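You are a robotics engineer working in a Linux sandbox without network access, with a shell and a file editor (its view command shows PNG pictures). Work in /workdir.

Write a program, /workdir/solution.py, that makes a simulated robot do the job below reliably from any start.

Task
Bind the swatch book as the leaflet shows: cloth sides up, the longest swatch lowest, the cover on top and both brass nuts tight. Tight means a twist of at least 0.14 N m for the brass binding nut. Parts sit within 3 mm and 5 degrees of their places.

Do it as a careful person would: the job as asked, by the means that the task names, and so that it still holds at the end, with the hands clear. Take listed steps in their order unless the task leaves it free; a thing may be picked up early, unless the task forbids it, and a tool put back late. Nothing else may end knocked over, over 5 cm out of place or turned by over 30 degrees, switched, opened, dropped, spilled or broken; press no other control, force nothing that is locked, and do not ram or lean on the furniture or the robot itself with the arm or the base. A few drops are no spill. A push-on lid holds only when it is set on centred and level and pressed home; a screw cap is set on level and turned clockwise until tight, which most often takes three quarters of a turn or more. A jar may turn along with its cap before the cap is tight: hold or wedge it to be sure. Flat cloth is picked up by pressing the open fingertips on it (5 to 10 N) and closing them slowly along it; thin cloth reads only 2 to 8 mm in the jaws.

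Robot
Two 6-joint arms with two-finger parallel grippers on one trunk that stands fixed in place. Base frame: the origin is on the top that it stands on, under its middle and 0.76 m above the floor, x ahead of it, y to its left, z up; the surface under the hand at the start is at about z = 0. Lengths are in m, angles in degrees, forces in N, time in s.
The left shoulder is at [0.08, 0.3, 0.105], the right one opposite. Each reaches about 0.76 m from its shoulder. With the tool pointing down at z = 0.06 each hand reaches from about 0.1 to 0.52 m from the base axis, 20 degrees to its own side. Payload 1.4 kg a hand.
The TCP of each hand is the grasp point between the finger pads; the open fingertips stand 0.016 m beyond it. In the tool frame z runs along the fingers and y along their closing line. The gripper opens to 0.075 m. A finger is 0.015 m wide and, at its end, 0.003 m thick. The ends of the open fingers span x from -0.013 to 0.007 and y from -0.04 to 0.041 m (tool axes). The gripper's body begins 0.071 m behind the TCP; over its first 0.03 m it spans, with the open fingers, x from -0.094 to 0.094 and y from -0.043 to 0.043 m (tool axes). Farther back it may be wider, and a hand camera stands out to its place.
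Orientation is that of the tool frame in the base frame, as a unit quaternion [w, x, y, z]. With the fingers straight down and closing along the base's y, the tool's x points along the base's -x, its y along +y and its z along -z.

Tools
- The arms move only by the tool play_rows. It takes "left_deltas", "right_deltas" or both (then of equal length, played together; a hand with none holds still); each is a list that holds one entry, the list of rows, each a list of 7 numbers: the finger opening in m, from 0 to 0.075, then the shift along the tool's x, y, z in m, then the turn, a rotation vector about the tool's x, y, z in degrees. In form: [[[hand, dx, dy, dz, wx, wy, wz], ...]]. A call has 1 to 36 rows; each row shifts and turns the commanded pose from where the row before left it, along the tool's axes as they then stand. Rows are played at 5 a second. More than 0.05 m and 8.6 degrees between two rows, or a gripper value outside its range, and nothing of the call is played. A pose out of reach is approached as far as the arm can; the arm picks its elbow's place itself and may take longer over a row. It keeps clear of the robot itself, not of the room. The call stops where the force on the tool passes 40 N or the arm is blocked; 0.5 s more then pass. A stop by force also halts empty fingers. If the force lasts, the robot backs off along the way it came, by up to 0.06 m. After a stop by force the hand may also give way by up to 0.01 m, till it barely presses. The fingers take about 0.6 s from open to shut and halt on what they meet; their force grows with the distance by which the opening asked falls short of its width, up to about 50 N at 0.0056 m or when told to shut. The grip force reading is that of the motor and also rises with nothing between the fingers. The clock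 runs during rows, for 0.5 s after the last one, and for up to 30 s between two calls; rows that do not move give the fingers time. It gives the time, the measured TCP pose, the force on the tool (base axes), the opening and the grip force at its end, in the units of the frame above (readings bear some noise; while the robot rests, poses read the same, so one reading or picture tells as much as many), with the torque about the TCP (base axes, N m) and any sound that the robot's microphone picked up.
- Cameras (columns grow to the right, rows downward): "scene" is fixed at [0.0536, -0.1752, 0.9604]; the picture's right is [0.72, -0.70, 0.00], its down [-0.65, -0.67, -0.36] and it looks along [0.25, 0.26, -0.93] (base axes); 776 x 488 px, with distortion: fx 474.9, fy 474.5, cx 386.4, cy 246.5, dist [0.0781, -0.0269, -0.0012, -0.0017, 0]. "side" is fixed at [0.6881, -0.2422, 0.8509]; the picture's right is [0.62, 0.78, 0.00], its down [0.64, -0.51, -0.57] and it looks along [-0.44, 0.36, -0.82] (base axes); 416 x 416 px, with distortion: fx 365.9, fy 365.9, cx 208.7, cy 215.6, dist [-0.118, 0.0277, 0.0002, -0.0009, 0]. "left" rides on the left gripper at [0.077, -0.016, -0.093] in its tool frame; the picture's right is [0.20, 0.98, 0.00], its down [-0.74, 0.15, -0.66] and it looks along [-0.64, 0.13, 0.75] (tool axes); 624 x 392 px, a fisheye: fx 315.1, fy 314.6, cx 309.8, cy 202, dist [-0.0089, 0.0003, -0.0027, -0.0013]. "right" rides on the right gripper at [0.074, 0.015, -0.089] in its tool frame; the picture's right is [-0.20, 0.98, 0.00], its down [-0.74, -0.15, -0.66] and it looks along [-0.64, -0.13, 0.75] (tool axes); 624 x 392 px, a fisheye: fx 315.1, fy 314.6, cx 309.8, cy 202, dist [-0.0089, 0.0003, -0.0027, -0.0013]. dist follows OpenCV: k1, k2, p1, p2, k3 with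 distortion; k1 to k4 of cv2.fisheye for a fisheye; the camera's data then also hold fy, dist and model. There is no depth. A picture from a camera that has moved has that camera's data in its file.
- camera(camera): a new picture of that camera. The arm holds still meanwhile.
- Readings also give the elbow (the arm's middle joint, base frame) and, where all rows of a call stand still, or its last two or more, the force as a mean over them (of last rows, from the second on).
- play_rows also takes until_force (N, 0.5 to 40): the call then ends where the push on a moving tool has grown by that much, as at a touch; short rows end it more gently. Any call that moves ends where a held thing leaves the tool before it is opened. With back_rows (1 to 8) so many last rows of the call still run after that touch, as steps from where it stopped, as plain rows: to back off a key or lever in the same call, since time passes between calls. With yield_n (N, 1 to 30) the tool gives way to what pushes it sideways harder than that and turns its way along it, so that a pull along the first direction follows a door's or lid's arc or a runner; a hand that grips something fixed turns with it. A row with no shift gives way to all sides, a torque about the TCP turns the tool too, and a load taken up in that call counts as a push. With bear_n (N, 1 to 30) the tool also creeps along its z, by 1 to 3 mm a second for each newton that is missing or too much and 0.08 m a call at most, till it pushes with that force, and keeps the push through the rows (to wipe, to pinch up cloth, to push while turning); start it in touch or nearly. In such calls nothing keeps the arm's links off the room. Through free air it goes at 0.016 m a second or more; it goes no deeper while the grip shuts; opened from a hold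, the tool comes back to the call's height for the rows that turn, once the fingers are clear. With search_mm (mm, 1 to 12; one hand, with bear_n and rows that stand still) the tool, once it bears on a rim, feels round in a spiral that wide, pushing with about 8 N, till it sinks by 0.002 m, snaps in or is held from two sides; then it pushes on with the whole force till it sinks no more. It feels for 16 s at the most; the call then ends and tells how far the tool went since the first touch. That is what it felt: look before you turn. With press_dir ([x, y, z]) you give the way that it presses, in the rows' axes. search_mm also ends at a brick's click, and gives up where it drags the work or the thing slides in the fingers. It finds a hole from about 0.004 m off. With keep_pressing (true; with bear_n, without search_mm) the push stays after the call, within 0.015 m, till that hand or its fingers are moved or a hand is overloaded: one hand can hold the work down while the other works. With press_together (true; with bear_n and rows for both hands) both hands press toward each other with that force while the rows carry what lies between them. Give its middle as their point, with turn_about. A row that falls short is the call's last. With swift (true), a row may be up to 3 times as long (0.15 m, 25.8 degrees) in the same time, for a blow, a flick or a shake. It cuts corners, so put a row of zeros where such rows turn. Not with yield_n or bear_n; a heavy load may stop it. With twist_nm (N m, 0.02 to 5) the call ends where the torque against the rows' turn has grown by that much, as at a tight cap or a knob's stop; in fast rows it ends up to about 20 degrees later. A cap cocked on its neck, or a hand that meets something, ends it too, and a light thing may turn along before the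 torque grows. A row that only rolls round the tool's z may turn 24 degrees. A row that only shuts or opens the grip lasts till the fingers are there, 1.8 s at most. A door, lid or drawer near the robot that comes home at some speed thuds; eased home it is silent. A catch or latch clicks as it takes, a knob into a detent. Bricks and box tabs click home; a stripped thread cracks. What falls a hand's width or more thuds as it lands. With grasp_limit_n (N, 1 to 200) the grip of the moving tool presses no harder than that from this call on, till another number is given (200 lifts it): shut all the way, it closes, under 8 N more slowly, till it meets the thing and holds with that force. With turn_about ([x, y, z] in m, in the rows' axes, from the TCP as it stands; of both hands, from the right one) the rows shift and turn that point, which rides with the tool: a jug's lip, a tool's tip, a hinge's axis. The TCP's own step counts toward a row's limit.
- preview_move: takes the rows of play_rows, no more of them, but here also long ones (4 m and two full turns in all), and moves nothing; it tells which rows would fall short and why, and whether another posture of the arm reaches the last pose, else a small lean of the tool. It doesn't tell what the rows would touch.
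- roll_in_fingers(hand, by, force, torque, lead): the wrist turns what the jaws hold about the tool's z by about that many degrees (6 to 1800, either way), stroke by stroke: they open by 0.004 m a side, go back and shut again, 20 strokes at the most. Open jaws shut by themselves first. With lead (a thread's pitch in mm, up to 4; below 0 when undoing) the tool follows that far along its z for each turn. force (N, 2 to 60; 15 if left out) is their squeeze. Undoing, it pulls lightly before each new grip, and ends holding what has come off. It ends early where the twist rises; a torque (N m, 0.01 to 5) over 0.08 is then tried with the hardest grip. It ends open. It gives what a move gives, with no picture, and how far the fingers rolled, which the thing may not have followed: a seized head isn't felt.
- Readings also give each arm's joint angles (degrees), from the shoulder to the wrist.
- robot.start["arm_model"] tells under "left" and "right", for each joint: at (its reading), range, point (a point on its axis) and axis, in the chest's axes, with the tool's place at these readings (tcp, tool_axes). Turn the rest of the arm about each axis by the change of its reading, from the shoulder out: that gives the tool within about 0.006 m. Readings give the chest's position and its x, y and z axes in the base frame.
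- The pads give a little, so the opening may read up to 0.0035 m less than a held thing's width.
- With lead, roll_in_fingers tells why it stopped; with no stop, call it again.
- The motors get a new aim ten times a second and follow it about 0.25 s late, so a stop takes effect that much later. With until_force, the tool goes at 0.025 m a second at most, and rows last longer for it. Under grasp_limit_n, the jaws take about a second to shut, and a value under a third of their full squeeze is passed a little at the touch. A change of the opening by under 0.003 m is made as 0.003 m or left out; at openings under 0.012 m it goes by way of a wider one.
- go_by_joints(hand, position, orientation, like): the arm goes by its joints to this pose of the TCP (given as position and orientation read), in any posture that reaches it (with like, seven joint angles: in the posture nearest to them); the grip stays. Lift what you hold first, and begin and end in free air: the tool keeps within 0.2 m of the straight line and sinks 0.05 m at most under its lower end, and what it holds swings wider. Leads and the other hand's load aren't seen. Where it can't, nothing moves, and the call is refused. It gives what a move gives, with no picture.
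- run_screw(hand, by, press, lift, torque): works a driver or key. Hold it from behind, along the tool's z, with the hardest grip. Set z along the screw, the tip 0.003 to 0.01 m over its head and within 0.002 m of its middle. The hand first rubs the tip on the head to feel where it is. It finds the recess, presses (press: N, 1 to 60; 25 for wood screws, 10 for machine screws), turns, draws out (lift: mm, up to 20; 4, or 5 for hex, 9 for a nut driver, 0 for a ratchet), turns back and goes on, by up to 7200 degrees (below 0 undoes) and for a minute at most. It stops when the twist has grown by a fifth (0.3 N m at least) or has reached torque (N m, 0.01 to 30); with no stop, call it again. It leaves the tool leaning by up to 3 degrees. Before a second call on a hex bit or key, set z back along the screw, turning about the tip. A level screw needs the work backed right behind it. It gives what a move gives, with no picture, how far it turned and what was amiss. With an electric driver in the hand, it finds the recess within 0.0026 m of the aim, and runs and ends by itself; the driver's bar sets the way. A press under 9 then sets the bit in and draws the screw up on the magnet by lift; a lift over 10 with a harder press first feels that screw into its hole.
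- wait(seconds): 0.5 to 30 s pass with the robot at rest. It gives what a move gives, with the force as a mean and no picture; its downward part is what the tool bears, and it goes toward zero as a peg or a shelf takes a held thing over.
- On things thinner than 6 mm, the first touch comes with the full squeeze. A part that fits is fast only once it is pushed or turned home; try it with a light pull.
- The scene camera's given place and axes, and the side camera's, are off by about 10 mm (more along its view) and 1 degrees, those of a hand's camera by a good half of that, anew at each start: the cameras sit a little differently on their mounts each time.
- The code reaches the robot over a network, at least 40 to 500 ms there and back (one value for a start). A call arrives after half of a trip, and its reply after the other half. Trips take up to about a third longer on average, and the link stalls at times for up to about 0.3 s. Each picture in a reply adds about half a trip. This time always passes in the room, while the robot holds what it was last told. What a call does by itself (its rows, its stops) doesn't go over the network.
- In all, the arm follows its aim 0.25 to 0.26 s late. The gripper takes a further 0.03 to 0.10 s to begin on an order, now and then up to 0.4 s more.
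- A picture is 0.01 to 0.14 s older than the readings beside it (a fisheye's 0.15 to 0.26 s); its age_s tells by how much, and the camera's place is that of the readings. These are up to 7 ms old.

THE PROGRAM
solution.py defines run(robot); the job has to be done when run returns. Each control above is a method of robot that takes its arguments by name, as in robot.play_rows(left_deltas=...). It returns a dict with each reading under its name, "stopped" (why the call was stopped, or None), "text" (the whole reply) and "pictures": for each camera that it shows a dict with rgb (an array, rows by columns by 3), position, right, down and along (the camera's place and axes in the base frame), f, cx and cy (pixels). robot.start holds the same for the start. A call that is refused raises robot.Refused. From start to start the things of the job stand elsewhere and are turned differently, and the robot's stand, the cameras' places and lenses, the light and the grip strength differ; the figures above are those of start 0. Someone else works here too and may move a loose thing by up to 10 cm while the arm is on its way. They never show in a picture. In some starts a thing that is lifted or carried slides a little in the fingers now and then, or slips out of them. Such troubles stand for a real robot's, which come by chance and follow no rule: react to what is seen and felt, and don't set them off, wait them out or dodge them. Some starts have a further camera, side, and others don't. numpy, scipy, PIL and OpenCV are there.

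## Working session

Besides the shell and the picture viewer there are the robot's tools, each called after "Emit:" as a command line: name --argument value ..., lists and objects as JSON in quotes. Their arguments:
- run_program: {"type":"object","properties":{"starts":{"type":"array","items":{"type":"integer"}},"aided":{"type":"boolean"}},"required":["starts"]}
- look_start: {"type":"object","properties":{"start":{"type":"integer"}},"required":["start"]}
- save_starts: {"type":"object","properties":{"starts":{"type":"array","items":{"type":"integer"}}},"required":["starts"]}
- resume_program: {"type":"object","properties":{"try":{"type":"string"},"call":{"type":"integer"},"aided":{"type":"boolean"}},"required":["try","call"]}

Start 0 reads:
t: 0.0
left_position: [0.3956, 0.2965, 0.1174]
left_orientation: [-0.009, 0.0, 1.0, -0.002]
left_wrist_force: [0.1, -0.3, 0.5]
left_wrist_torque: [-0.04, 0.0, 0.02]
left_opening: 0.0749
left_grip_force: 0.3
left_joint angles: [0.4, 25.1, 0.0, 75.8, 80.1, 89.8, 0.4]
left_elbow: [0.192, 0.299, 0.3441]
right_position: [0.3971, -0.2971, 0.1223]
right_orientation: [-0.012, 0.001, 1.0, 0.002]
right_wrist_force: [0.3, 0.0, -0.5]
right_wrist_torque: [0.0, -0.01, -0.02]
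right_opening: 0.0749
right_grip_force: 0.0
right_joint angles: [0.3, 25.8, 0.0, 73.6, 81.9, 89.8, 0.5]
right_elbow: [0.195, -0.299, 0.343]
chest position: [-0.0002, 0.0002, 0.105]
chest axes: [[1.0, 0.0, 0.0], [0.0, 1.0, 0.0], [0.0, 0.0, 1.0]]
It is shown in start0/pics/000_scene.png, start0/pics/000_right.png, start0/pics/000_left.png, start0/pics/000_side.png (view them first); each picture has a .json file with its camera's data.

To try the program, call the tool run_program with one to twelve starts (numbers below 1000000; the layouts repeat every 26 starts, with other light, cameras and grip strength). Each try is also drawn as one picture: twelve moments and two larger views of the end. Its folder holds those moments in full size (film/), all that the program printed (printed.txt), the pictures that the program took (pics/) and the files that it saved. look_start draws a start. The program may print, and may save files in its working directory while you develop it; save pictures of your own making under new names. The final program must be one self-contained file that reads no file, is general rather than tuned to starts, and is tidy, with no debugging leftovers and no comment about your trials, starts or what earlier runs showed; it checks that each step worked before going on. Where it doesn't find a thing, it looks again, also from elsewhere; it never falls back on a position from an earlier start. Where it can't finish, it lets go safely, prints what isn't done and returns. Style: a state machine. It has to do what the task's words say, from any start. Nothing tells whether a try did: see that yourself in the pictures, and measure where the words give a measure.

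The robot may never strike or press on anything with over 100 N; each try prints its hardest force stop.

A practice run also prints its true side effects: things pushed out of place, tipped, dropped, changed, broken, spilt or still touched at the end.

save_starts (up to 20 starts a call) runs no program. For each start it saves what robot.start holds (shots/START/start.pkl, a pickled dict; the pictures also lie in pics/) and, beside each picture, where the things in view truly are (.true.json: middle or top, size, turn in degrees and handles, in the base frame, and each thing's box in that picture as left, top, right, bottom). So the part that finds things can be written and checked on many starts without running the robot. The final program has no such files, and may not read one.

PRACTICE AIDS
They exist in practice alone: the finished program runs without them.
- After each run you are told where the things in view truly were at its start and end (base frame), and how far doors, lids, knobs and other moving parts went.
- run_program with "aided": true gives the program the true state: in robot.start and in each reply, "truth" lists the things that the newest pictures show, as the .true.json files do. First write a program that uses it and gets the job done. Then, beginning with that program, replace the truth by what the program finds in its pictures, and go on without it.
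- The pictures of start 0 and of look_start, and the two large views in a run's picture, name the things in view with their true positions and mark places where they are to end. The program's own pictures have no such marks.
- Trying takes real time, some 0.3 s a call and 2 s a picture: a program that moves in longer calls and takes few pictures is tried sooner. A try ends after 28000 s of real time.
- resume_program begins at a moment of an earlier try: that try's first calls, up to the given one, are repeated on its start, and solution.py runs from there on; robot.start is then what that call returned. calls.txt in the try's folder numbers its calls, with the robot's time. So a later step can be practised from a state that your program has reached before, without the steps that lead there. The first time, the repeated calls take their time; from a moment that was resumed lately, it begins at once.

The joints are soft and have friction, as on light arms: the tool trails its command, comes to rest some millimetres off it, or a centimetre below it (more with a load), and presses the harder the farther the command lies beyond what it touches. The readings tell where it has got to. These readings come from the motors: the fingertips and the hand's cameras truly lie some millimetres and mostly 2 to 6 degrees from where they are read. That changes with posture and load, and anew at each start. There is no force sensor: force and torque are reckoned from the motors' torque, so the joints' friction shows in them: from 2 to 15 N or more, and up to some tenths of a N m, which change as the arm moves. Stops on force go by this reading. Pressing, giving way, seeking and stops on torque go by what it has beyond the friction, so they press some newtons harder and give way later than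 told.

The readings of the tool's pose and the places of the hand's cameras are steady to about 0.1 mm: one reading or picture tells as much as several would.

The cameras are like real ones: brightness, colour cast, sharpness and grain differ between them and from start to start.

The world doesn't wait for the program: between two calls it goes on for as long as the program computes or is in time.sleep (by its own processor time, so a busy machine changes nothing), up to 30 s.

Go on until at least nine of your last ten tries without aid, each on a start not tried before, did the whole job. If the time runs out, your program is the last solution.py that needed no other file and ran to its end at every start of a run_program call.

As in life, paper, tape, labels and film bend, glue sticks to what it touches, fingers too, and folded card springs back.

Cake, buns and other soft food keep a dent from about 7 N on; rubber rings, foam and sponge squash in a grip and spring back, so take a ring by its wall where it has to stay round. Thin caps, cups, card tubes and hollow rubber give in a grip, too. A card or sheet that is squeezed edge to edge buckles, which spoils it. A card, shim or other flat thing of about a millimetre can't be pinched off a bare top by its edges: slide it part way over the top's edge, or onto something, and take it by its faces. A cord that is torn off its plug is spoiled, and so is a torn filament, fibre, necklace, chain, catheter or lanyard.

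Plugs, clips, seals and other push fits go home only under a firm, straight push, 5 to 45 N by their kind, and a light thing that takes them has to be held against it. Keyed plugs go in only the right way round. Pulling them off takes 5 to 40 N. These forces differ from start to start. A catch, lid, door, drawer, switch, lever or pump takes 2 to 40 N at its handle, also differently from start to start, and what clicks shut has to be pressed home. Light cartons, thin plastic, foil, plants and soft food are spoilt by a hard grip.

```bash
cd /workdir; ls -laR . | head -50; cat start0/pics/*.json; nproc; free -g; python3 --version
```

```text
.:
total 16
drwxr-xr-x  4 agent agent 4096 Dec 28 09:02 .
drwxr-xr-x 22 root  root  4096 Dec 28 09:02 ..
drwxr-xr-x  2 agent agent 4096 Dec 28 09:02 pics
drwxr-xr-x  3 agent agent 4096 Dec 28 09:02 start0

./pics:
total 8
drwxr-xr-x 2 agent agent 4096 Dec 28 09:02 .
drwxr-xr-x 4 agent agent 4096 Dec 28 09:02 ..

./start0:
total 12
drwxr-xr-x 3 agent agent 4096 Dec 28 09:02 .
drwxr-xr-x 4 agent agent 4096 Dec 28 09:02 ..
drwxr-xr-x 2 agent agent 4096 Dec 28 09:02 pics

./start0/pics:
total 1596
drwxr-xr-x 2 agent agent   4096 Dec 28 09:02 .
drwxr-xr-x 3 agent agent   4096 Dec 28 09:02 ..
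-rw-r--r-- 1 agent agent    274 Jan  1  1970 000_left.json
-rw-r--r-- 1 agent agent 316891 Jan  1  1970 000_left.png
-rw-r--r-- 1 agent agent    274 Jan  1  1970 000_right.json
-rw-r--r-- 1 agent agent 357101 Jan  1  1970 000_right.png
-rw-r--r-- 1 agent agent    279 Jan  1  1970 000_scene.json
-rw-r--r-- 1 agent agent 623618 Jan  1  1970 000_scene.png
-rw-r--r-- 1 agent agent    275 Jan  1  1970 000_side.json
-rw-r--r-- 1 agent agent 301955 Jan  1  1970 000_side.png
{"position": [0.3214, 0.2814, 0.2127], "right": [-0.2035, 0.9791, 0.0005], "down": [0.7495, 0.1555, 0.6435], "along": [0.63, 0.1313, -0.7654], "f": 315.1, "cx": 309.8, "cy": 202.0, "fy": 314.6, "dist": [-0.0089, 0.0003, -0.0027, -0.0013], "model": "fisheye", "age_s": 0.188}{"position": [0.3257, -0.2817, 0.2126], "right": [0.2043, 0.979, 0.0], "down": [0.7537, -0.1573, 0.6382], "along": [0.6248, -0.1304, -0.7699], "f": 315.1, "cx": 309.8, "cy": 202.0, "fy": 314.6, "dist": [-0.0089, 0.0003, -0.0027, -0.0013], "model": "fisheye", "age_s": 0.198}{"position": [0.0536, -0.1752, 0.9604], "right": [0.7188, -0.6952, 0.0], "down": [-0.6492, -0.6713, -0.3576], "along": [0.2486, 0.2571, -0.9339], "f": 474.9, "cx": 386.4, "cy": 246.5, "fy": 474.5, "dist": [0.0781, -0.0269, -0.0012, -0.0017, 0], "model": "radial", "age_s": 0.076}{"position": [0.6881, -0.2422, 0.8509], "right": [0.625, 0.7806, 0.0], "down": [0.6423, -0.5142, -0.5684], "along": [-0.4437, 0.3552, -0.8228], "f": 365.9, "cx": 208.7, "cy": 215.6, "fy": 365.9, "dist": [-0.118, 0.0277, 0.0002, -0.0009, 0], "model": "radial", "age_s": 0.082}2
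               total        used        free      shared  buff/cache   available
Mem:               3           0           3           0           0           3
Swap:              0           0           0
Python 3.13.15
```

View /workdir/start0/pics/000_scene.png

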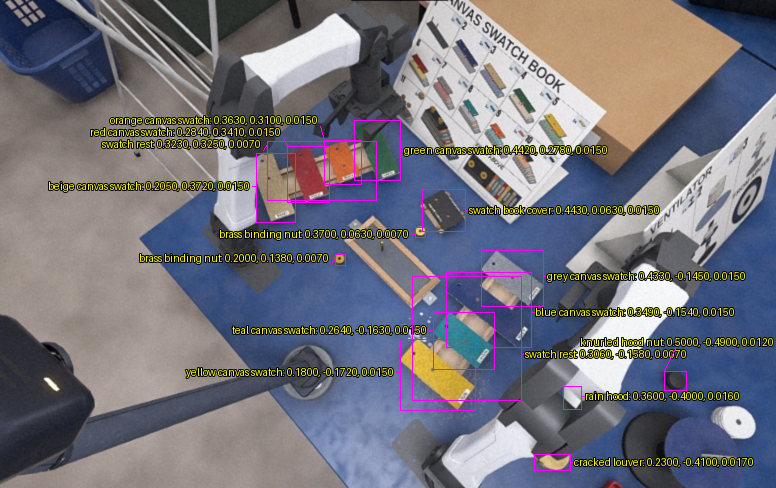

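View /workdir/start0/pics/000_right.png

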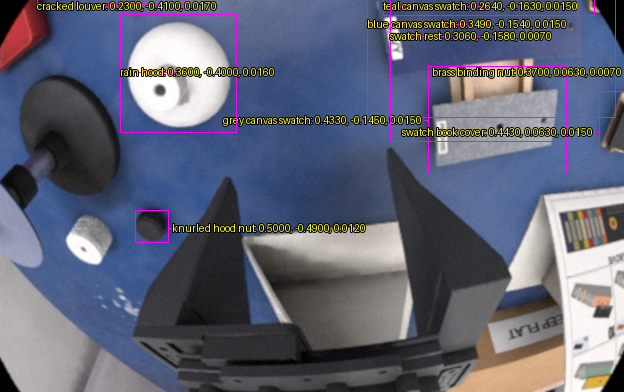

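View /workdir/start0/pics/000_left.png

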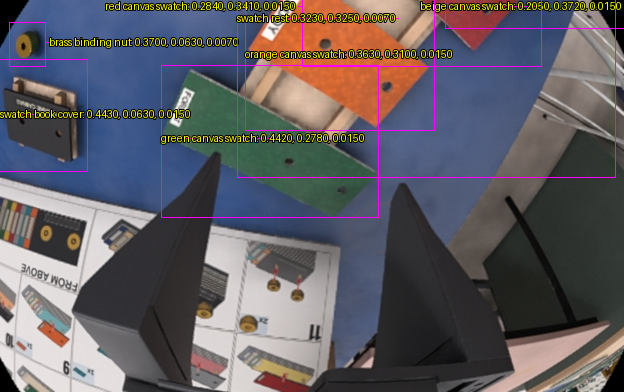

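View /workdir/start0/pics/000_side.png

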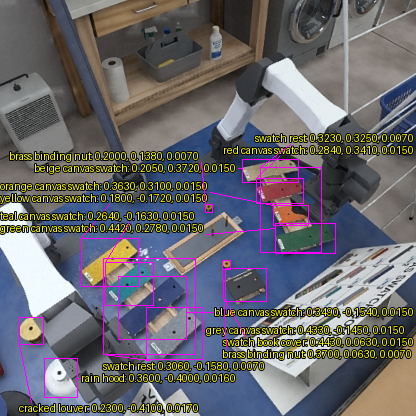

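Emit:
save_starts --starts '[0,1,2,3,4,5,6,7,8,9,10,11,12,13,14,15,16,17,18,19]'

```text
shots/0: start.pkl, pics/000_scene.true.json, pics/000_right.true.json, pics/000_left.true.json, pics/000_side.true.json
shots/1: start.pkl, pics/000_scene.true.json, pics/000_right.true.json, pics/000_left.true.json, pics/000_side.true.json
shots/2: start.pkl, pics/000_scene.true.json, pics/000_right.true.json, pics/000_left.true.json, pics/000_side.true.json
shots/3: start.pkl, pics/000_scene.true.json, pics/000_right.true.json, pics/000_left.true.json, pics/000_side.true.json
shots/4: start.pkl, pics/000_scene.true.json, pics/000_right.true.json, pics/000_left.true.json, pics/000_side.true.json
shots/5: start.pkl, pics/000_scene.true.json, pics/000_right.true.json, pics/000_left.true.json, pics/000_side.true.json
shots/6: start.pkl, pics/000_scene.true.json, pics/000_right.true.json, pics/000_left.true.json, pics/000_side.true.json
shots/7: start.pkl, pics/000_scene.true.json, pics/000_right.true.json, pics/000_left.true.json, pics/000_side.true.json
shots/8: start.pkl, pics/000_scene.true.json, pics/000_right.true.json, pics/000_left.true.json, pics/000_side.true.json
shots/9: start.pkl, pics/000_scene.true.json, pics/000_right.true.json, pics/000_left.true.json, pics/000_side.true.json
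shots/10: start.pkl, pics/000_scene.true.json, pics/000_right.true.json, pics/000_left.true.json, pics/000_side.true.json
shots/11: start.pkl, pics/000_scene.true.json, pics/000_right.true.json, pics/000_left.true.json, pics/000_side.true.json
shots/12: start.pkl, pics/000_scene.true.json, pics/000_right.true.json, pics/000_left.true.json, pics/000_side.true.json
shots/13: start.pkl, pics/000_scene.true.json, pics/000_right.true.json, pics/000_left.true.json, pics/000_side.true.json
shots/14: start.pkl, pics/000_scene.true.json, pics/000_right.true.json, pics/000_left.true.json, pics/000_side.true.json
shots/15: start.pkl, pics/000_scene.true.json, pics/000_right.true.json, pics/000_left.true.json, pics/000_side.true.json
shots/16: start.pkl, pics/000_scene.true.json, pics/000_right.true.json, pics/000_left.true.json, pics/000_side.true.json
shots/17: start.pkl, pics/000_scene.true.json, pics/000_right.true.json, pics/000_left.true.json, pics/000_side.true.json
shots/18: start.pkl, pics/000_scene.true.json, pics/000_right.true.json, pics/000_left.true.json, pics/000_side.true.json
shots/19: start.pkl, pics/000_scene.true.json, pics/000_right.true.json, pics/000_left.true.json, pics/000_side.true.json
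```

Emit:
save_starts --starts '[20,21,22,23,24,25]'

```text
shots/20: start.pkl, pics/000_scene.true.json, pics/000_right.true.json, pics/000_left.true.json, pics/000_side.true.json
shots/21: start.pkl, pics/000_scene.true.json, pics/000_right.true.json, pics/000_left.true.json, pics/000_side.true.json
shots/22: start.pkl, pics/000_scene.true.json, pics/000_right.true.json, pics/000_left.true.json, pics/000_side.true.json
shots/23: start.pkl, pics/000_scene.true.json, pics/000_right.true.json, pics/000_left.true.json, pics/000_side.true.json
shots/24: start.pkl, pics/000_scene.true.json, pics/000_right.true.json, pics/000_left.true.json, pics/000_side.true.json
shots/25: start.pkl, pics/000_scene.true.json, pics/000_right.true.json, pics/000_left.true.json, pics/000_side.true.json
```

```bash
cd /workdir; ls -R shots/0; cat shots/0/pics/000_scene.true.json; python3 -c "
import pickle
s=pickle.load(open('shots/0/start.pkl','rb'))
for k,v in s.items():
    if k=='pictures':
        for c,p in v.items():
            print(c,{a:(b.shape if a=='rgb' else b) for a,b in p.items()})
    else: print(k,':',v)
"; pip list 2>/dev/null
```

```text
shots/0:
pics
start.pkl

shots/0/pics:
000_left.json
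000_left.png
000_left.true.json
000_right.json
000_right.png
000_right.true.json
000_scene.json
000_scene.png
000_scene.true.json
000_side.json
000_side.png
000_side.true.json
{"time_s": 0.0, "things": [{"name": "blue canvas swatch", "centre": [0.349, -0.154, 0.015], "size": [0.175, 0.055, 0.004], "yaw": -84.0, "tilt": 0, "foot_top_z": [0.013, 0.017], "box": [446, 272, 531, 347]}, {"name": "beige canvas swatch", "centre": [0.205, 0.372, 0.015], "size": [0.164, 0.055, 0.004], "yaw": -112.0, "tilt": 0, "foot_top_z": [0.013, 0.017], "box": [256, 153, 295, 222]}, {"name": "green canvas swatch", "centre": [0.442, 0.278, 0.015], "size": [0.153, 0.055, 0.004], "yaw": -112.0, "tilt": 0, "foot_top_z": [0.013, 0.017], "box": [354, 120, 400, 180]}, {"name": "yellow canvas swatch", "centre": [0.18, -0.172, 0.015], "size": [0.142, 0.055, 0.004], "yaw": -84.0, "tilt": 0, "foot_top_z": [0.013, 0.017], "box": [400, 339, 475, 410]}, {"name": "red canvas swatch", "centre": [0.284, 0.341, 0.015], "size": [0.131, 0.055, 0.004], "yaw": -112.0, "tilt": 0, "foot_top_z": [0.013, 0.017], "box": [287, 146, 329, 202]}, {"name": "grey canvas swatch", "centre": [0.433, -0.145, 0.015], "size": [0.12, 0.055, 0.004], "yaw": -84.0, "tilt": 0, "foot_top_z": [0.013, 0.017], "box": [481, 250, 543, 306]}, {"name": "teal canvas swatch", "centre": [0.264, -0.163, 0.015], "size": [0.109, 0.055, 0.004], "yaw": -84.0, "tilt": 0, "foot_top_z": [0.013, 0.017], "box": [433, 312, 494, 369]}, {"name": "orange canvas swatch", "centre": [0.363, 0.31, 0.015], "size": [0.098, 0.055, 0.004], "yaw": -112.0, "tilt": 0, "foot_top_z": [0.013, 0.017], "box": [324, 140, 361, 184]}, {"name": "swatch book cover", "centre": [0.443, 0.063, 0.015], "size": [0.087, 0.055, 0.004], "yaw": -102.0, "tilt": 0, "foot_top_z": [0.013, 0.017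], "box": [422, 189, 465, 231]}, {"name": "brass binding nut", "centre": [0.37, 0.063, 0.007], "size": [0.021, 0.021, 0.014], "yaw": -168.0, "tilt": 0, "foot_top_z": [0.0, 0.014], "box": [415, 227, 425, 237]}, {"name": "brass binding nut", "centre": [0.2, 0.138, 0.007], "size": [0.021, 0.021, 0.014], "yaw": -106.0, "tilt": 0, "foot_top_z": [0.0, 0.014], "box": [335, 254, 345, 265]}, {"name": "swatch rest", "centre": [0.323, 0.325, 0.007], "size": [0.08, 0.31, 0.013], "yaw": -112.0, "tilt": 0, "foot_top_z": [0.0, 0.013], "box": [267, 141, 376, 200]}, {"name": "rain hood", "centre": [0.36, -0.4, 0.016], "size": [0.09, 0.09, 0.032], "yaw": 0.0, "tilt": 0, "foot_top_z": [0.0, 0.032], "box": [563, 386, 581, 409]}, {"name": "swatch rest", "centre": [0.306, -0.158, 0.007], "size": [0.08, 0.31, 0.013], "yaw": -84.0, "tilt": 0, "foot_top_z": [0.0, 0.013], "box": [412, 276, 521, 400]}, {"name": "cracked louver", "centre": [0.23, -0.41, 0.017], "size": [0.054, 0.054, 0.034], "yaw": 0.0, "tilt": 0, "foot_top_z": [0.0, 0.034], "box": [534, 454, 570, 470]}, {"name": "knurled hood nut", "centre": [0.5, -0.49, 0.012], "size": [0.034, 0.034, 0.024], "yaw": 0.0, "tilt": 0, "foot_top_z": [0.0, 0.024], "box": [664, 371, 686, 390]}]}stopped : None
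text : t: 0.0
left_position: [0.3956, 0.2965, 0.1174]
left_orientation: [-0.009, 0.0, 1.0, -0.002]
left_wrist_force: [0.1, -0.3, 0.5]
left_wrist_torque: [-0.04, 0.0, 0.02]
left_opening: 0.0749
left_grip_force: 0.3
left_joint angles: [0.4, 25.1, 0.0, 75.8, 80.1, 89.8, 0.4]
left_elbow: [0.192, 0.299, 0.3441]
right_position: [0.3971, -0.2971, 0.1223]
right_orientation: [-0.012, 0.001, 1.0, 0.002]
right_wrist_force: [0.3, 0.0, -0.5]
right_wrist_torque: [0.0, -0.01, -0.02]
right_opening: 0.0749
right_grip_force: 0.0
right_joint angles: [0.3, 25.8, 0.0, 73.6, 81.9, 89.8, 0.5]
right_elbow: [0.195, -0.299, 0.343]
chest position: [-0.0002, 0.0002, 0.105]
chest axes: [[1.0, 0.0, 0.0], [0.0, 1.0, 0.0], [0.0, 0.0, 1.0]]
t : 0.0
left_position : [0.3956, 0.2965, 0.1174]
left_orientation : [-0.009, 0.0, 1.0, -0.002]
left_wrist_force : [0.1, -0.3, 0.5]
left_wrist_torque : [-0.04, 0.0, 0.02]
left_opening : 0.0749
left_grip_force : 0.3
left_joint angles : [0.4, 25.1, 0.0, 75.8, 80.1, 89.8, 0.4]
left_elbow : [0.192, 0.299, 0.3441]
right_position : [0.3971, -0.2971, 0.1223]
right_orientation : [-0.012, 0.001, 1.0, 0.002]
right_wrist_force : [0.3, 0.0, -0.5]
right_wrist_torque : [0.0, -0.01, -0.02]
right_opening : 0.0749
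right_grip_force : 0.0
right_joint angles : [0.3, 25.8, 0.0, 73.6, 81.9, 89.8, 0.5]
right_elbow : [0.195, -0.299, 0.343]
chest position : [-0.0002, 0.0002, 0.105]
chest axes : [[1.0, 0.0, 0.0], [0.0, 1.0, 0.0], [0.0, 0.0, 1.0]]
scene {'position': array([ 0.0536, -0.1752,  0.9604]), 'right': array([ 0.7188, -0.6952,  0.    ]), 'down': array([-0.6492, -0.6713, -0.3576]), 'along': array([ 0.2486,  0.2571, -0.9339]), 'f': 474.9, 'cx': 386.4, 'cy': 246.5, 'fy': 474.5, 'dist': array([ 0.0781, -0.0269, -0.0012, -0.0017,  0.    ]), 'model': 'radial', 'age_s': 0.076, 'rgb': (488, 776, 3)}
right {'position': array([ 0.3257, -0.2817,  0.2126]), 'right': array([0.2043, 0.979 , 0.    ]), 'down': array([ 0.7537, -0.1573,  0.6382]), 'along': array([ 0.6248, -0.1304, -0.7699]), 'f': 315.1, 'cx': 309.8, 'cy': 202.0, 'fy': 314.6, 'dist': array([-0.0089,  0.0003, -0.0027, -0.0013]), 'model': 'fisheye', 'age_s': 0.198, 'rgb': (392, 624, 3)}
left {'position': array([0.3214, 0.2814, 0.2127]), 'right': array([-2.035e-01,  9.791e-01,  5.000e-04]), 'down': array([0.7495, 0.1555, 0.6435]), 'along': array([ 0.63  ,  0.1313, -0.7654]), 'f': 315.1, 'cx': 309.8, 'cy': 202.0, 'fy': 314.6, 'dist': array([-0.0089,  0.0003, -0.0027, -0.0013]), 'model': 'fisheye', 'age_s': 0.188, 'rgb': (392, 624, 3)}
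side {'position': array([ 0.6881, -0.2422,  0.8509]), 'right': array([0.625 , 0.7806, 0.    ]), 'down': array([ 0.6423, -0.5142, -0.5684]), 'along': array([-0.4437,  0.3552, -0.8228]), 'f': 365.9, 'cx': 208.7, 'cy': 215.6, 'fy': 365.9, 'dist': array([-0.118 ,  0.0277,  0.0002, -0.0009,  0.    ]), 'model': 'radial', 'age_s': 0.082, 'rgb': (416, 416, 3)}
arm_model : {'left': {'at': [0.4, 25.1, 0.0, 75.77, 80.13, 89.75, 0.38], 'range': [[-148.0, 173.0], [-88.0, 118.0], [0.0, 0.0], [2.0, 175.0], [-88.0, 88.0], [2.0, 178.0], [-118.0, 118.0]], 'point': [[0.06, 0.3, -0.0409], [0.08, 0.2998, 0.0], [0.08, 0.2998, 0.0], [0.192, 0.2991, 0.2391], [0.4439, 0.2973, 0.2519], [0.4821, 0.2971, 0.1772], [0.442, 0.2972, 0.1426]], 'axis': [[0.0, 0.0, -1.0], [0.007, 1.0, 0.0], [0.0, 0.0, 0.0], [0.007, 1.0, 0.0], [0.007, 1.0, 0.0], [0.9998, -0.007, -0.0174], [0.0174, 0.0042, 0.9998]], 'slides': [False, False, False, False, False, False, False], 'tcp': [0.3957, 0.2966, 0.0124], 'tool_axes': [[-0.9999, 0.0004, 0.0174], [0.0003, 1.0, -0.0042], [-0.0174, -0.0042, -0.9998]]}, 'right': {'at': [0.34, 25.84, 0.0, 73.65, 81.88, 89.77, 0.46], 'range': [[-148.0, 173.0], [-88.0, 118.0], [0.0, 0.0], [2.0, 175.0], [-88.0, 88.0], [2.0, 178.0], [-118.0, 118.0]], 'point': [[0.06, -0.3, -0.0409], [0.08, -0.2999, 0.0], [0.08, -0.2999, 0.0], [0.1951, -0.2992, 0.2376], [0.4466, -0.2977, 0.2564], [0.4843, -0.2975, 0.1815], [0.444, -0.2976, 0.1471]], 'axis': [[0.0, 0.0, 1.0], [-0.0059, 1.0, 0.0], [0.0, 0.0, 0.0], [-0.0059, 1.0, 0.0], [-0.0059, 1.0, 0.0], [-0.9997, -0.0059, 0.0239], [-0.0239, 0.0038, -0.9997]], 'slides': [False, False, False, False, False, False, False], 'tcp': [0.3969, -0.297, 0.0172], 'tool_axes': [[-0.9997, 0.0021, 0.0239], [0.0022, 1.0, 0.0038], [-0.0239, 0.0038, -0.9997]]}}
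```

```bash
cd /workdir; mkdir -p v; python3 -c "
from PIL import Image
im=Image.open('shots/0/pics/000_scene.png'); im.crop((230,0,630,420)).resize((1400,1470),Image.LANCZOS).save('v/a.png')
im=Image.open('shots/0/pics/000_left.png'); im.resize((1560,980),Image.LANCZOS).save('v/b.png')
"; python3 -c "
import json,glob
for s in range(26):
    t=json.load(open(f'shots/{s}/pics/000_scene.true.json'))['things']
    import os
    print('---',s, os.path.exists(f'shots/{s}/pics/000_side.png'))
    for x in t: print('  ',x['name'],x['centre'],x['size'],x['yaw'],x['tilt']) if s<6 else None
"
```

```text
--- 0 True
   blue canvas swatch [0.349, -0.154, 0.015] [0.175, 0.055, 0.004] -84.0 0
   beige canvas swatch [0.205, 0.372, 0.015] [0.164, 0.055, 0.004] -112.0 0
   green canvas swatch [0.442, 0.278, 0.015] [0.153, 0.055, 0.004] -112.0 0
   yellow canvas swatch [0.18, -0.172, 0.015] [0.142, 0.055, 0.004] -84.0 0
   red canvas swatch [0.284, 0.341, 0.015] [0.131, 0.055, 0.004] -112.0 0
   grey canvas swatch [0.433, -0.145, 0.015] [0.12, 0.055, 0.004] -84.0 0
   teal canvas swatch [0.264, -0.163, 0.015] [0.109, 0.055, 0.004] -84.0 0
   orange canvas swatch [0.363, 0.31, 0.015] [0.098, 0.055, 0.004] -112.0 0
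   swatch book cover [0.443, 0.063, 0.015] [0.087, 0.055, 0.004] -102.0 0
   brass binding nut [0.37, 0.063, 0.007] [0.021, 0.021, 0.014] -168.0 0
   brass binding nut [0.2, 0.138, 0.007] [0.021, 0.021, 0.014] -106.0 0
   swatch rest [0.323, 0.325, 0.007] [0.08, 0.31, 0.013] -112.0 0
   rain hood [0.36, -0.4, 0.016] [0.09, 0.09, 0.032] 0.0 0
   swatch rest [0.306, -0.158, 0.007] [0.08, 0.31, 0.013] -84.0 0
   cracked louver [0.23, -0.41, 0.017] [0.054, 0.054, 0.034] 0.0 0
   knurled hood nut [0.5, -0.49, 0.012] [0.034, 0.034, 0.024] 0.0 0
--- 1 True
   blue canvas swatch [0.323, -0.097, 0.015] [0.175, 0.055, 0.004] -74.0 0
   beige canvas swatch [0.229, 0.398, 0.015] [0.164, 0.055, 0.004] -89.0 0
   green canvas swatch [0.484, 0.403, 0.015] [0.153, 0.055, 0.004] -89.0 0
   yellow canvas swatch [0.16, -0.145, 0.015] [0.142, 0.055, 0.004] -74.0 0
   red canvas swatch [0.314, 0.4, 0.015] [0.131, 0.055, 0.004] -89.0 0
   grey canvas swatch [0.404, -0.074, 0.015] [0.12, 0.055, 0.004] -74.0 0
   teal canvas swatch [0.241, -0.121, 0.015] [0.109, 0.055, 0.004] -74.0 0
   orange canvas swatch [0.399, 0.401, 0.015] [0.098, 0.055, 0.004] -89.0 0
   swatch book cover [0.437, 0.179, 0.015] [0.087, 0.055, 0.004] -91.0 0
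   brass binding nut [0.17, 0.215, 0.007] [0.021, 0.021, 0.014] -154.0 0
   brass binding nut [0.361, 0.279, 0.007] [0.021, 0.021, 0.014] -11.0 0
   rain hood [0.36, -0.3, 0.016] [0.09, 0.09, 0.032] 0.0 0
   swatch rest [0.356, 0.401, 0.007] [0.08, 0.31, 0.013] -89.0 0
   swatch rest [0.437, 0.179, 0.007] [0.08, 0.068, 0.013] -91.0 0
   cover pole [0.38, -0.45, 0.099] [0.14, 0.14, 0.197] 0.0 0
   knurled hood nut [0.5, -0.39, 0.012] [0.034, 0.034, 0.024] 0.0 0
--- 2 True
   blue canvas swatch [0.314, -0.108, 0.015] [0.175, 0.055, 0.004] -87.0 0
   beige canvas swatch [0.172, 0.369, 0.015] [0.164, 0.055, 0.004] -89.0 0
   green canvas swatch [0.427, 0.373, 0.015] [0.153, 0.055, 0.004] -89.0 0
   yellow canvas swatch [0.144, -0.115, 0.015] [0.142, 0.055, 0.004] -87.0 0
   red canvas swatch [0.257, 0.37, 0.015] [0.131, 0.055, 0.004] -89.0 0
   grey canvas swatch [0.399, -0.104, 0.015] [0.12, 0.055, 0.004] -87.0 0
   teal canvas swatch [0.229, -0.112, 0.015] [0.109, 0.055, 0.004] -87.0 0
   orange canvas swatch [0.342, 0.371, 0.015] [0.098, 0.055, 0.004] -89.0 0
   swatch book cover [0.436, 0.123, 0.015] [0.087, 0.055, 0.004] -106.0 0
   brass binding nut [0.441, -0.012, 0.007] [0.021, 0.021, 0.014] 2.0 0
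   brass binding nut [0.415, 0.205, 0.007] [0.021, 0.021, 0.014] -3.0 0
   rain hood [0.36, -0.3, 0.016] [0.09, 0.09, 0.032] 0.0 0
   swatch rest [0.299, 0.371, 0.007] [0.08, 0.31, 0.013] -89.0 0
   cover pole [0.38, -0.45, 0.099] [0.14, 0.14, 0.197] 0.0 0
   knurled hood nut [0.5, -0.39, 0.012] [0.034, 0.034, 0.024] 0.0 0
   cracked louver [0.23, -0.31, 0.017] [0.054, 0.054, 0.034] 0.0 0
--- 3 True
   blue canvas swatch [0.363, -0.087, 0.015] [0.175, 0.055, 0.004] -83.0 0
   beige canvas swatch [0.16, 0.461, 0.015] [0.164, 0.055, 0.004] -106.0 0
   green canvas swatch [0.405, 0.392, 0.015] [0.153, 0.055, 0.004] -106.0 0
   yellow canvas swatch [0.194, -0.109, 0.015] [0.142, 0.055, 0.004] -83.0 0
   red canvas swatch [0.242, 0.438, 0.015] [0.131, 0.055, 0.004] -106.0 0
   grey canvas swatch [0.447, -0.076, 0.015] [0.12, 0.055, 0.004] -83.0 0
   teal canvas swatch [0.279, -0.098, 0.015] [0.109, 0.055, 0.004] -83.0 0
   orange canvas swatch [0.323, 0.415, 0.015] [0.098, 0.055, 0.004] -106.0 0
   swatch book cover [0.393, 0.087, 0.015] [0.087, 0.055, 0.004] -102.0 0
   brass binding nut [0.383, 0.191, 0.007] [0.021, 0.021, 0.014] 160.0 0
   brass binding nut [0.475, 0.279, 0.007] [0.021, 0.021, 0.014] 2.0 0
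   rain hood [0.36, -0.3, 0.016] [0.09, 0.09, 0.032] 0.0 0
   cover pole [0.38, -0.45, 0.099] [0.14, 0.14, 0.197] 0.0 0
   knurled hood nut [0.5, -0.39, 0.012] [0.034, 0.034, 0.024] 0.0 0
   cracked louver [0.23, -0.31, 0.017] [0.054, 0.054, 0.034] 0.0 0
   swatch rest [0.282, 0.427, 0.007] [0.08, 0.31, 0.013] -106.0 0
--- 4 True
   blue canvas swatch [0.317, -0.173, 0.015] [0.175, 0.055, 0.004] -112.0 0
   beige canvas swatch [0.167, 0.321, 0.015] [0.164, 0.055, 0.004] -84.0 0
   green canvas swatch [0.42, 0.348, 0.015] [0.153, 0.055, 0.004] -84.0 0
   yellow canvas swatch [0.159, -0.109, 0.015] [0.142, 0.055, 0.004] -112.0 0
   red canvas swatch [0.251, 0.33, 0.015] [0.131, 0.055, 0.004] -84.0 0
   grey canvas swatch [0.396, -0.204, 0.015] [0.12, 0.055, 0.004] -112.0 0
   teal canvas swatch [0.238, -0.141, 0.015] [0.109, 0.055, 0.004] -112.0 0
   orange canvas swatch [0.336, 0.339, 0.015] [0.098, 0.055, 0.004] -84.0 0
   swatch book cover [0.439, 0.074, 0.015] [0.087, 0.055, 0.004] -115.0 0
   brass binding nut [0.379, 0.185, 0.007] [0.021, 0.021, 0.014] -84.0 0
   brass binding nut [0.473, -0.015, 0.007] [0.021, 0.021, 0.014] -36.0 0
   rain hood [0.36, -0.4, 0.016] [0.09, 0.09, 0.032] 0.0 0
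   swatch rest [0.293, 0.335, 0.007] [0.08, 0.31, 0.013] -84.0 0
   swatch rest [0.277, -0.157, 0.007] [0.08, 0.31, 0.013] -112.0 0
   cracked louver [0.23, -0.41, 0.017] [0.054, 0.054, 0.034] 0.0 0
   knurled hood nut [0.5, -0.49, 0.012] [0.034, 0.034, 0.024] 0.0 0
--- 5 True
   blue canvas swatch [0.355, -0.158, 0.015] [0.175, 0.055, 0.004] -77.0 0
   beige canvas swatch [0.19, 0.303, 0.015] [0.164, 0.055, 0.004] -96.0 0
   green canvas swatch [0.444, 0.275, 0.015] [0.153, 0.055, 0.004] -96.0 0
   yellow canvas swatch [0.189, -0.197, 0.015] [0.142, 0.055, 0.004] -77.0 0
   red canvas swatch [0.275, 0.293, 0.015] [0.131, 0.055, 0.004] -96.0 0
   grey canvas swatch [0.437, -0.138, 0.015] [0.12, 0.055, 0.004] -77.0 0
   teal canvas swatch [0.272, -0.178, 0.015] [0.109, 0.055, 0.004] -77.0 0
   orange canvas swatch [0.359, 0.284, 0.015] [0.098, 0.055, 0.004] -96.0 0
   swatch book cover [0.412, 0.073, 0.015] [0.087, 0.055, 0.004] -90.0 0
   brass binding nut [0.198, 0.132, 0.007] [0.021, 0.021, 0.014] 95.0 0
   brass binding nut [0.395, 0.151, 0.007] [0.021, 0.021, 0.014] -84.0 0
   swatch rest [0.316, 0.289, 0.007] [0.08, 0.31, 0.013] -96.0 0
   rain hood [0.36, -0.4, 0.016] [0.09, 0.09, 0.032] 0.0 0
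   swatch rest [0.313, -0.168, 0.007] [0.08, 0.31, 0.013] -77.0 0
   cracked louver [0.23, -0.41, 0.017] [0.054, 0.054, 0.034] 0.0 0
   knurled hood nut [0.5, -0.49, 0.012] [0.034, 0.034, 0.024] 0.0 0
--- 6 True
--- 7 True
--- 8 True
--- 9 True
--- 10 True
--- 11 True
--- 12 True
--- 13 True
--- 14 True
--- 15 True
--- 16 True
--- 17 True
--- 18 True
--- 19 True
--- 20 True
--- 21 True
--- 22 True
--- 23 True
--- 24 True
--- 25 True
```

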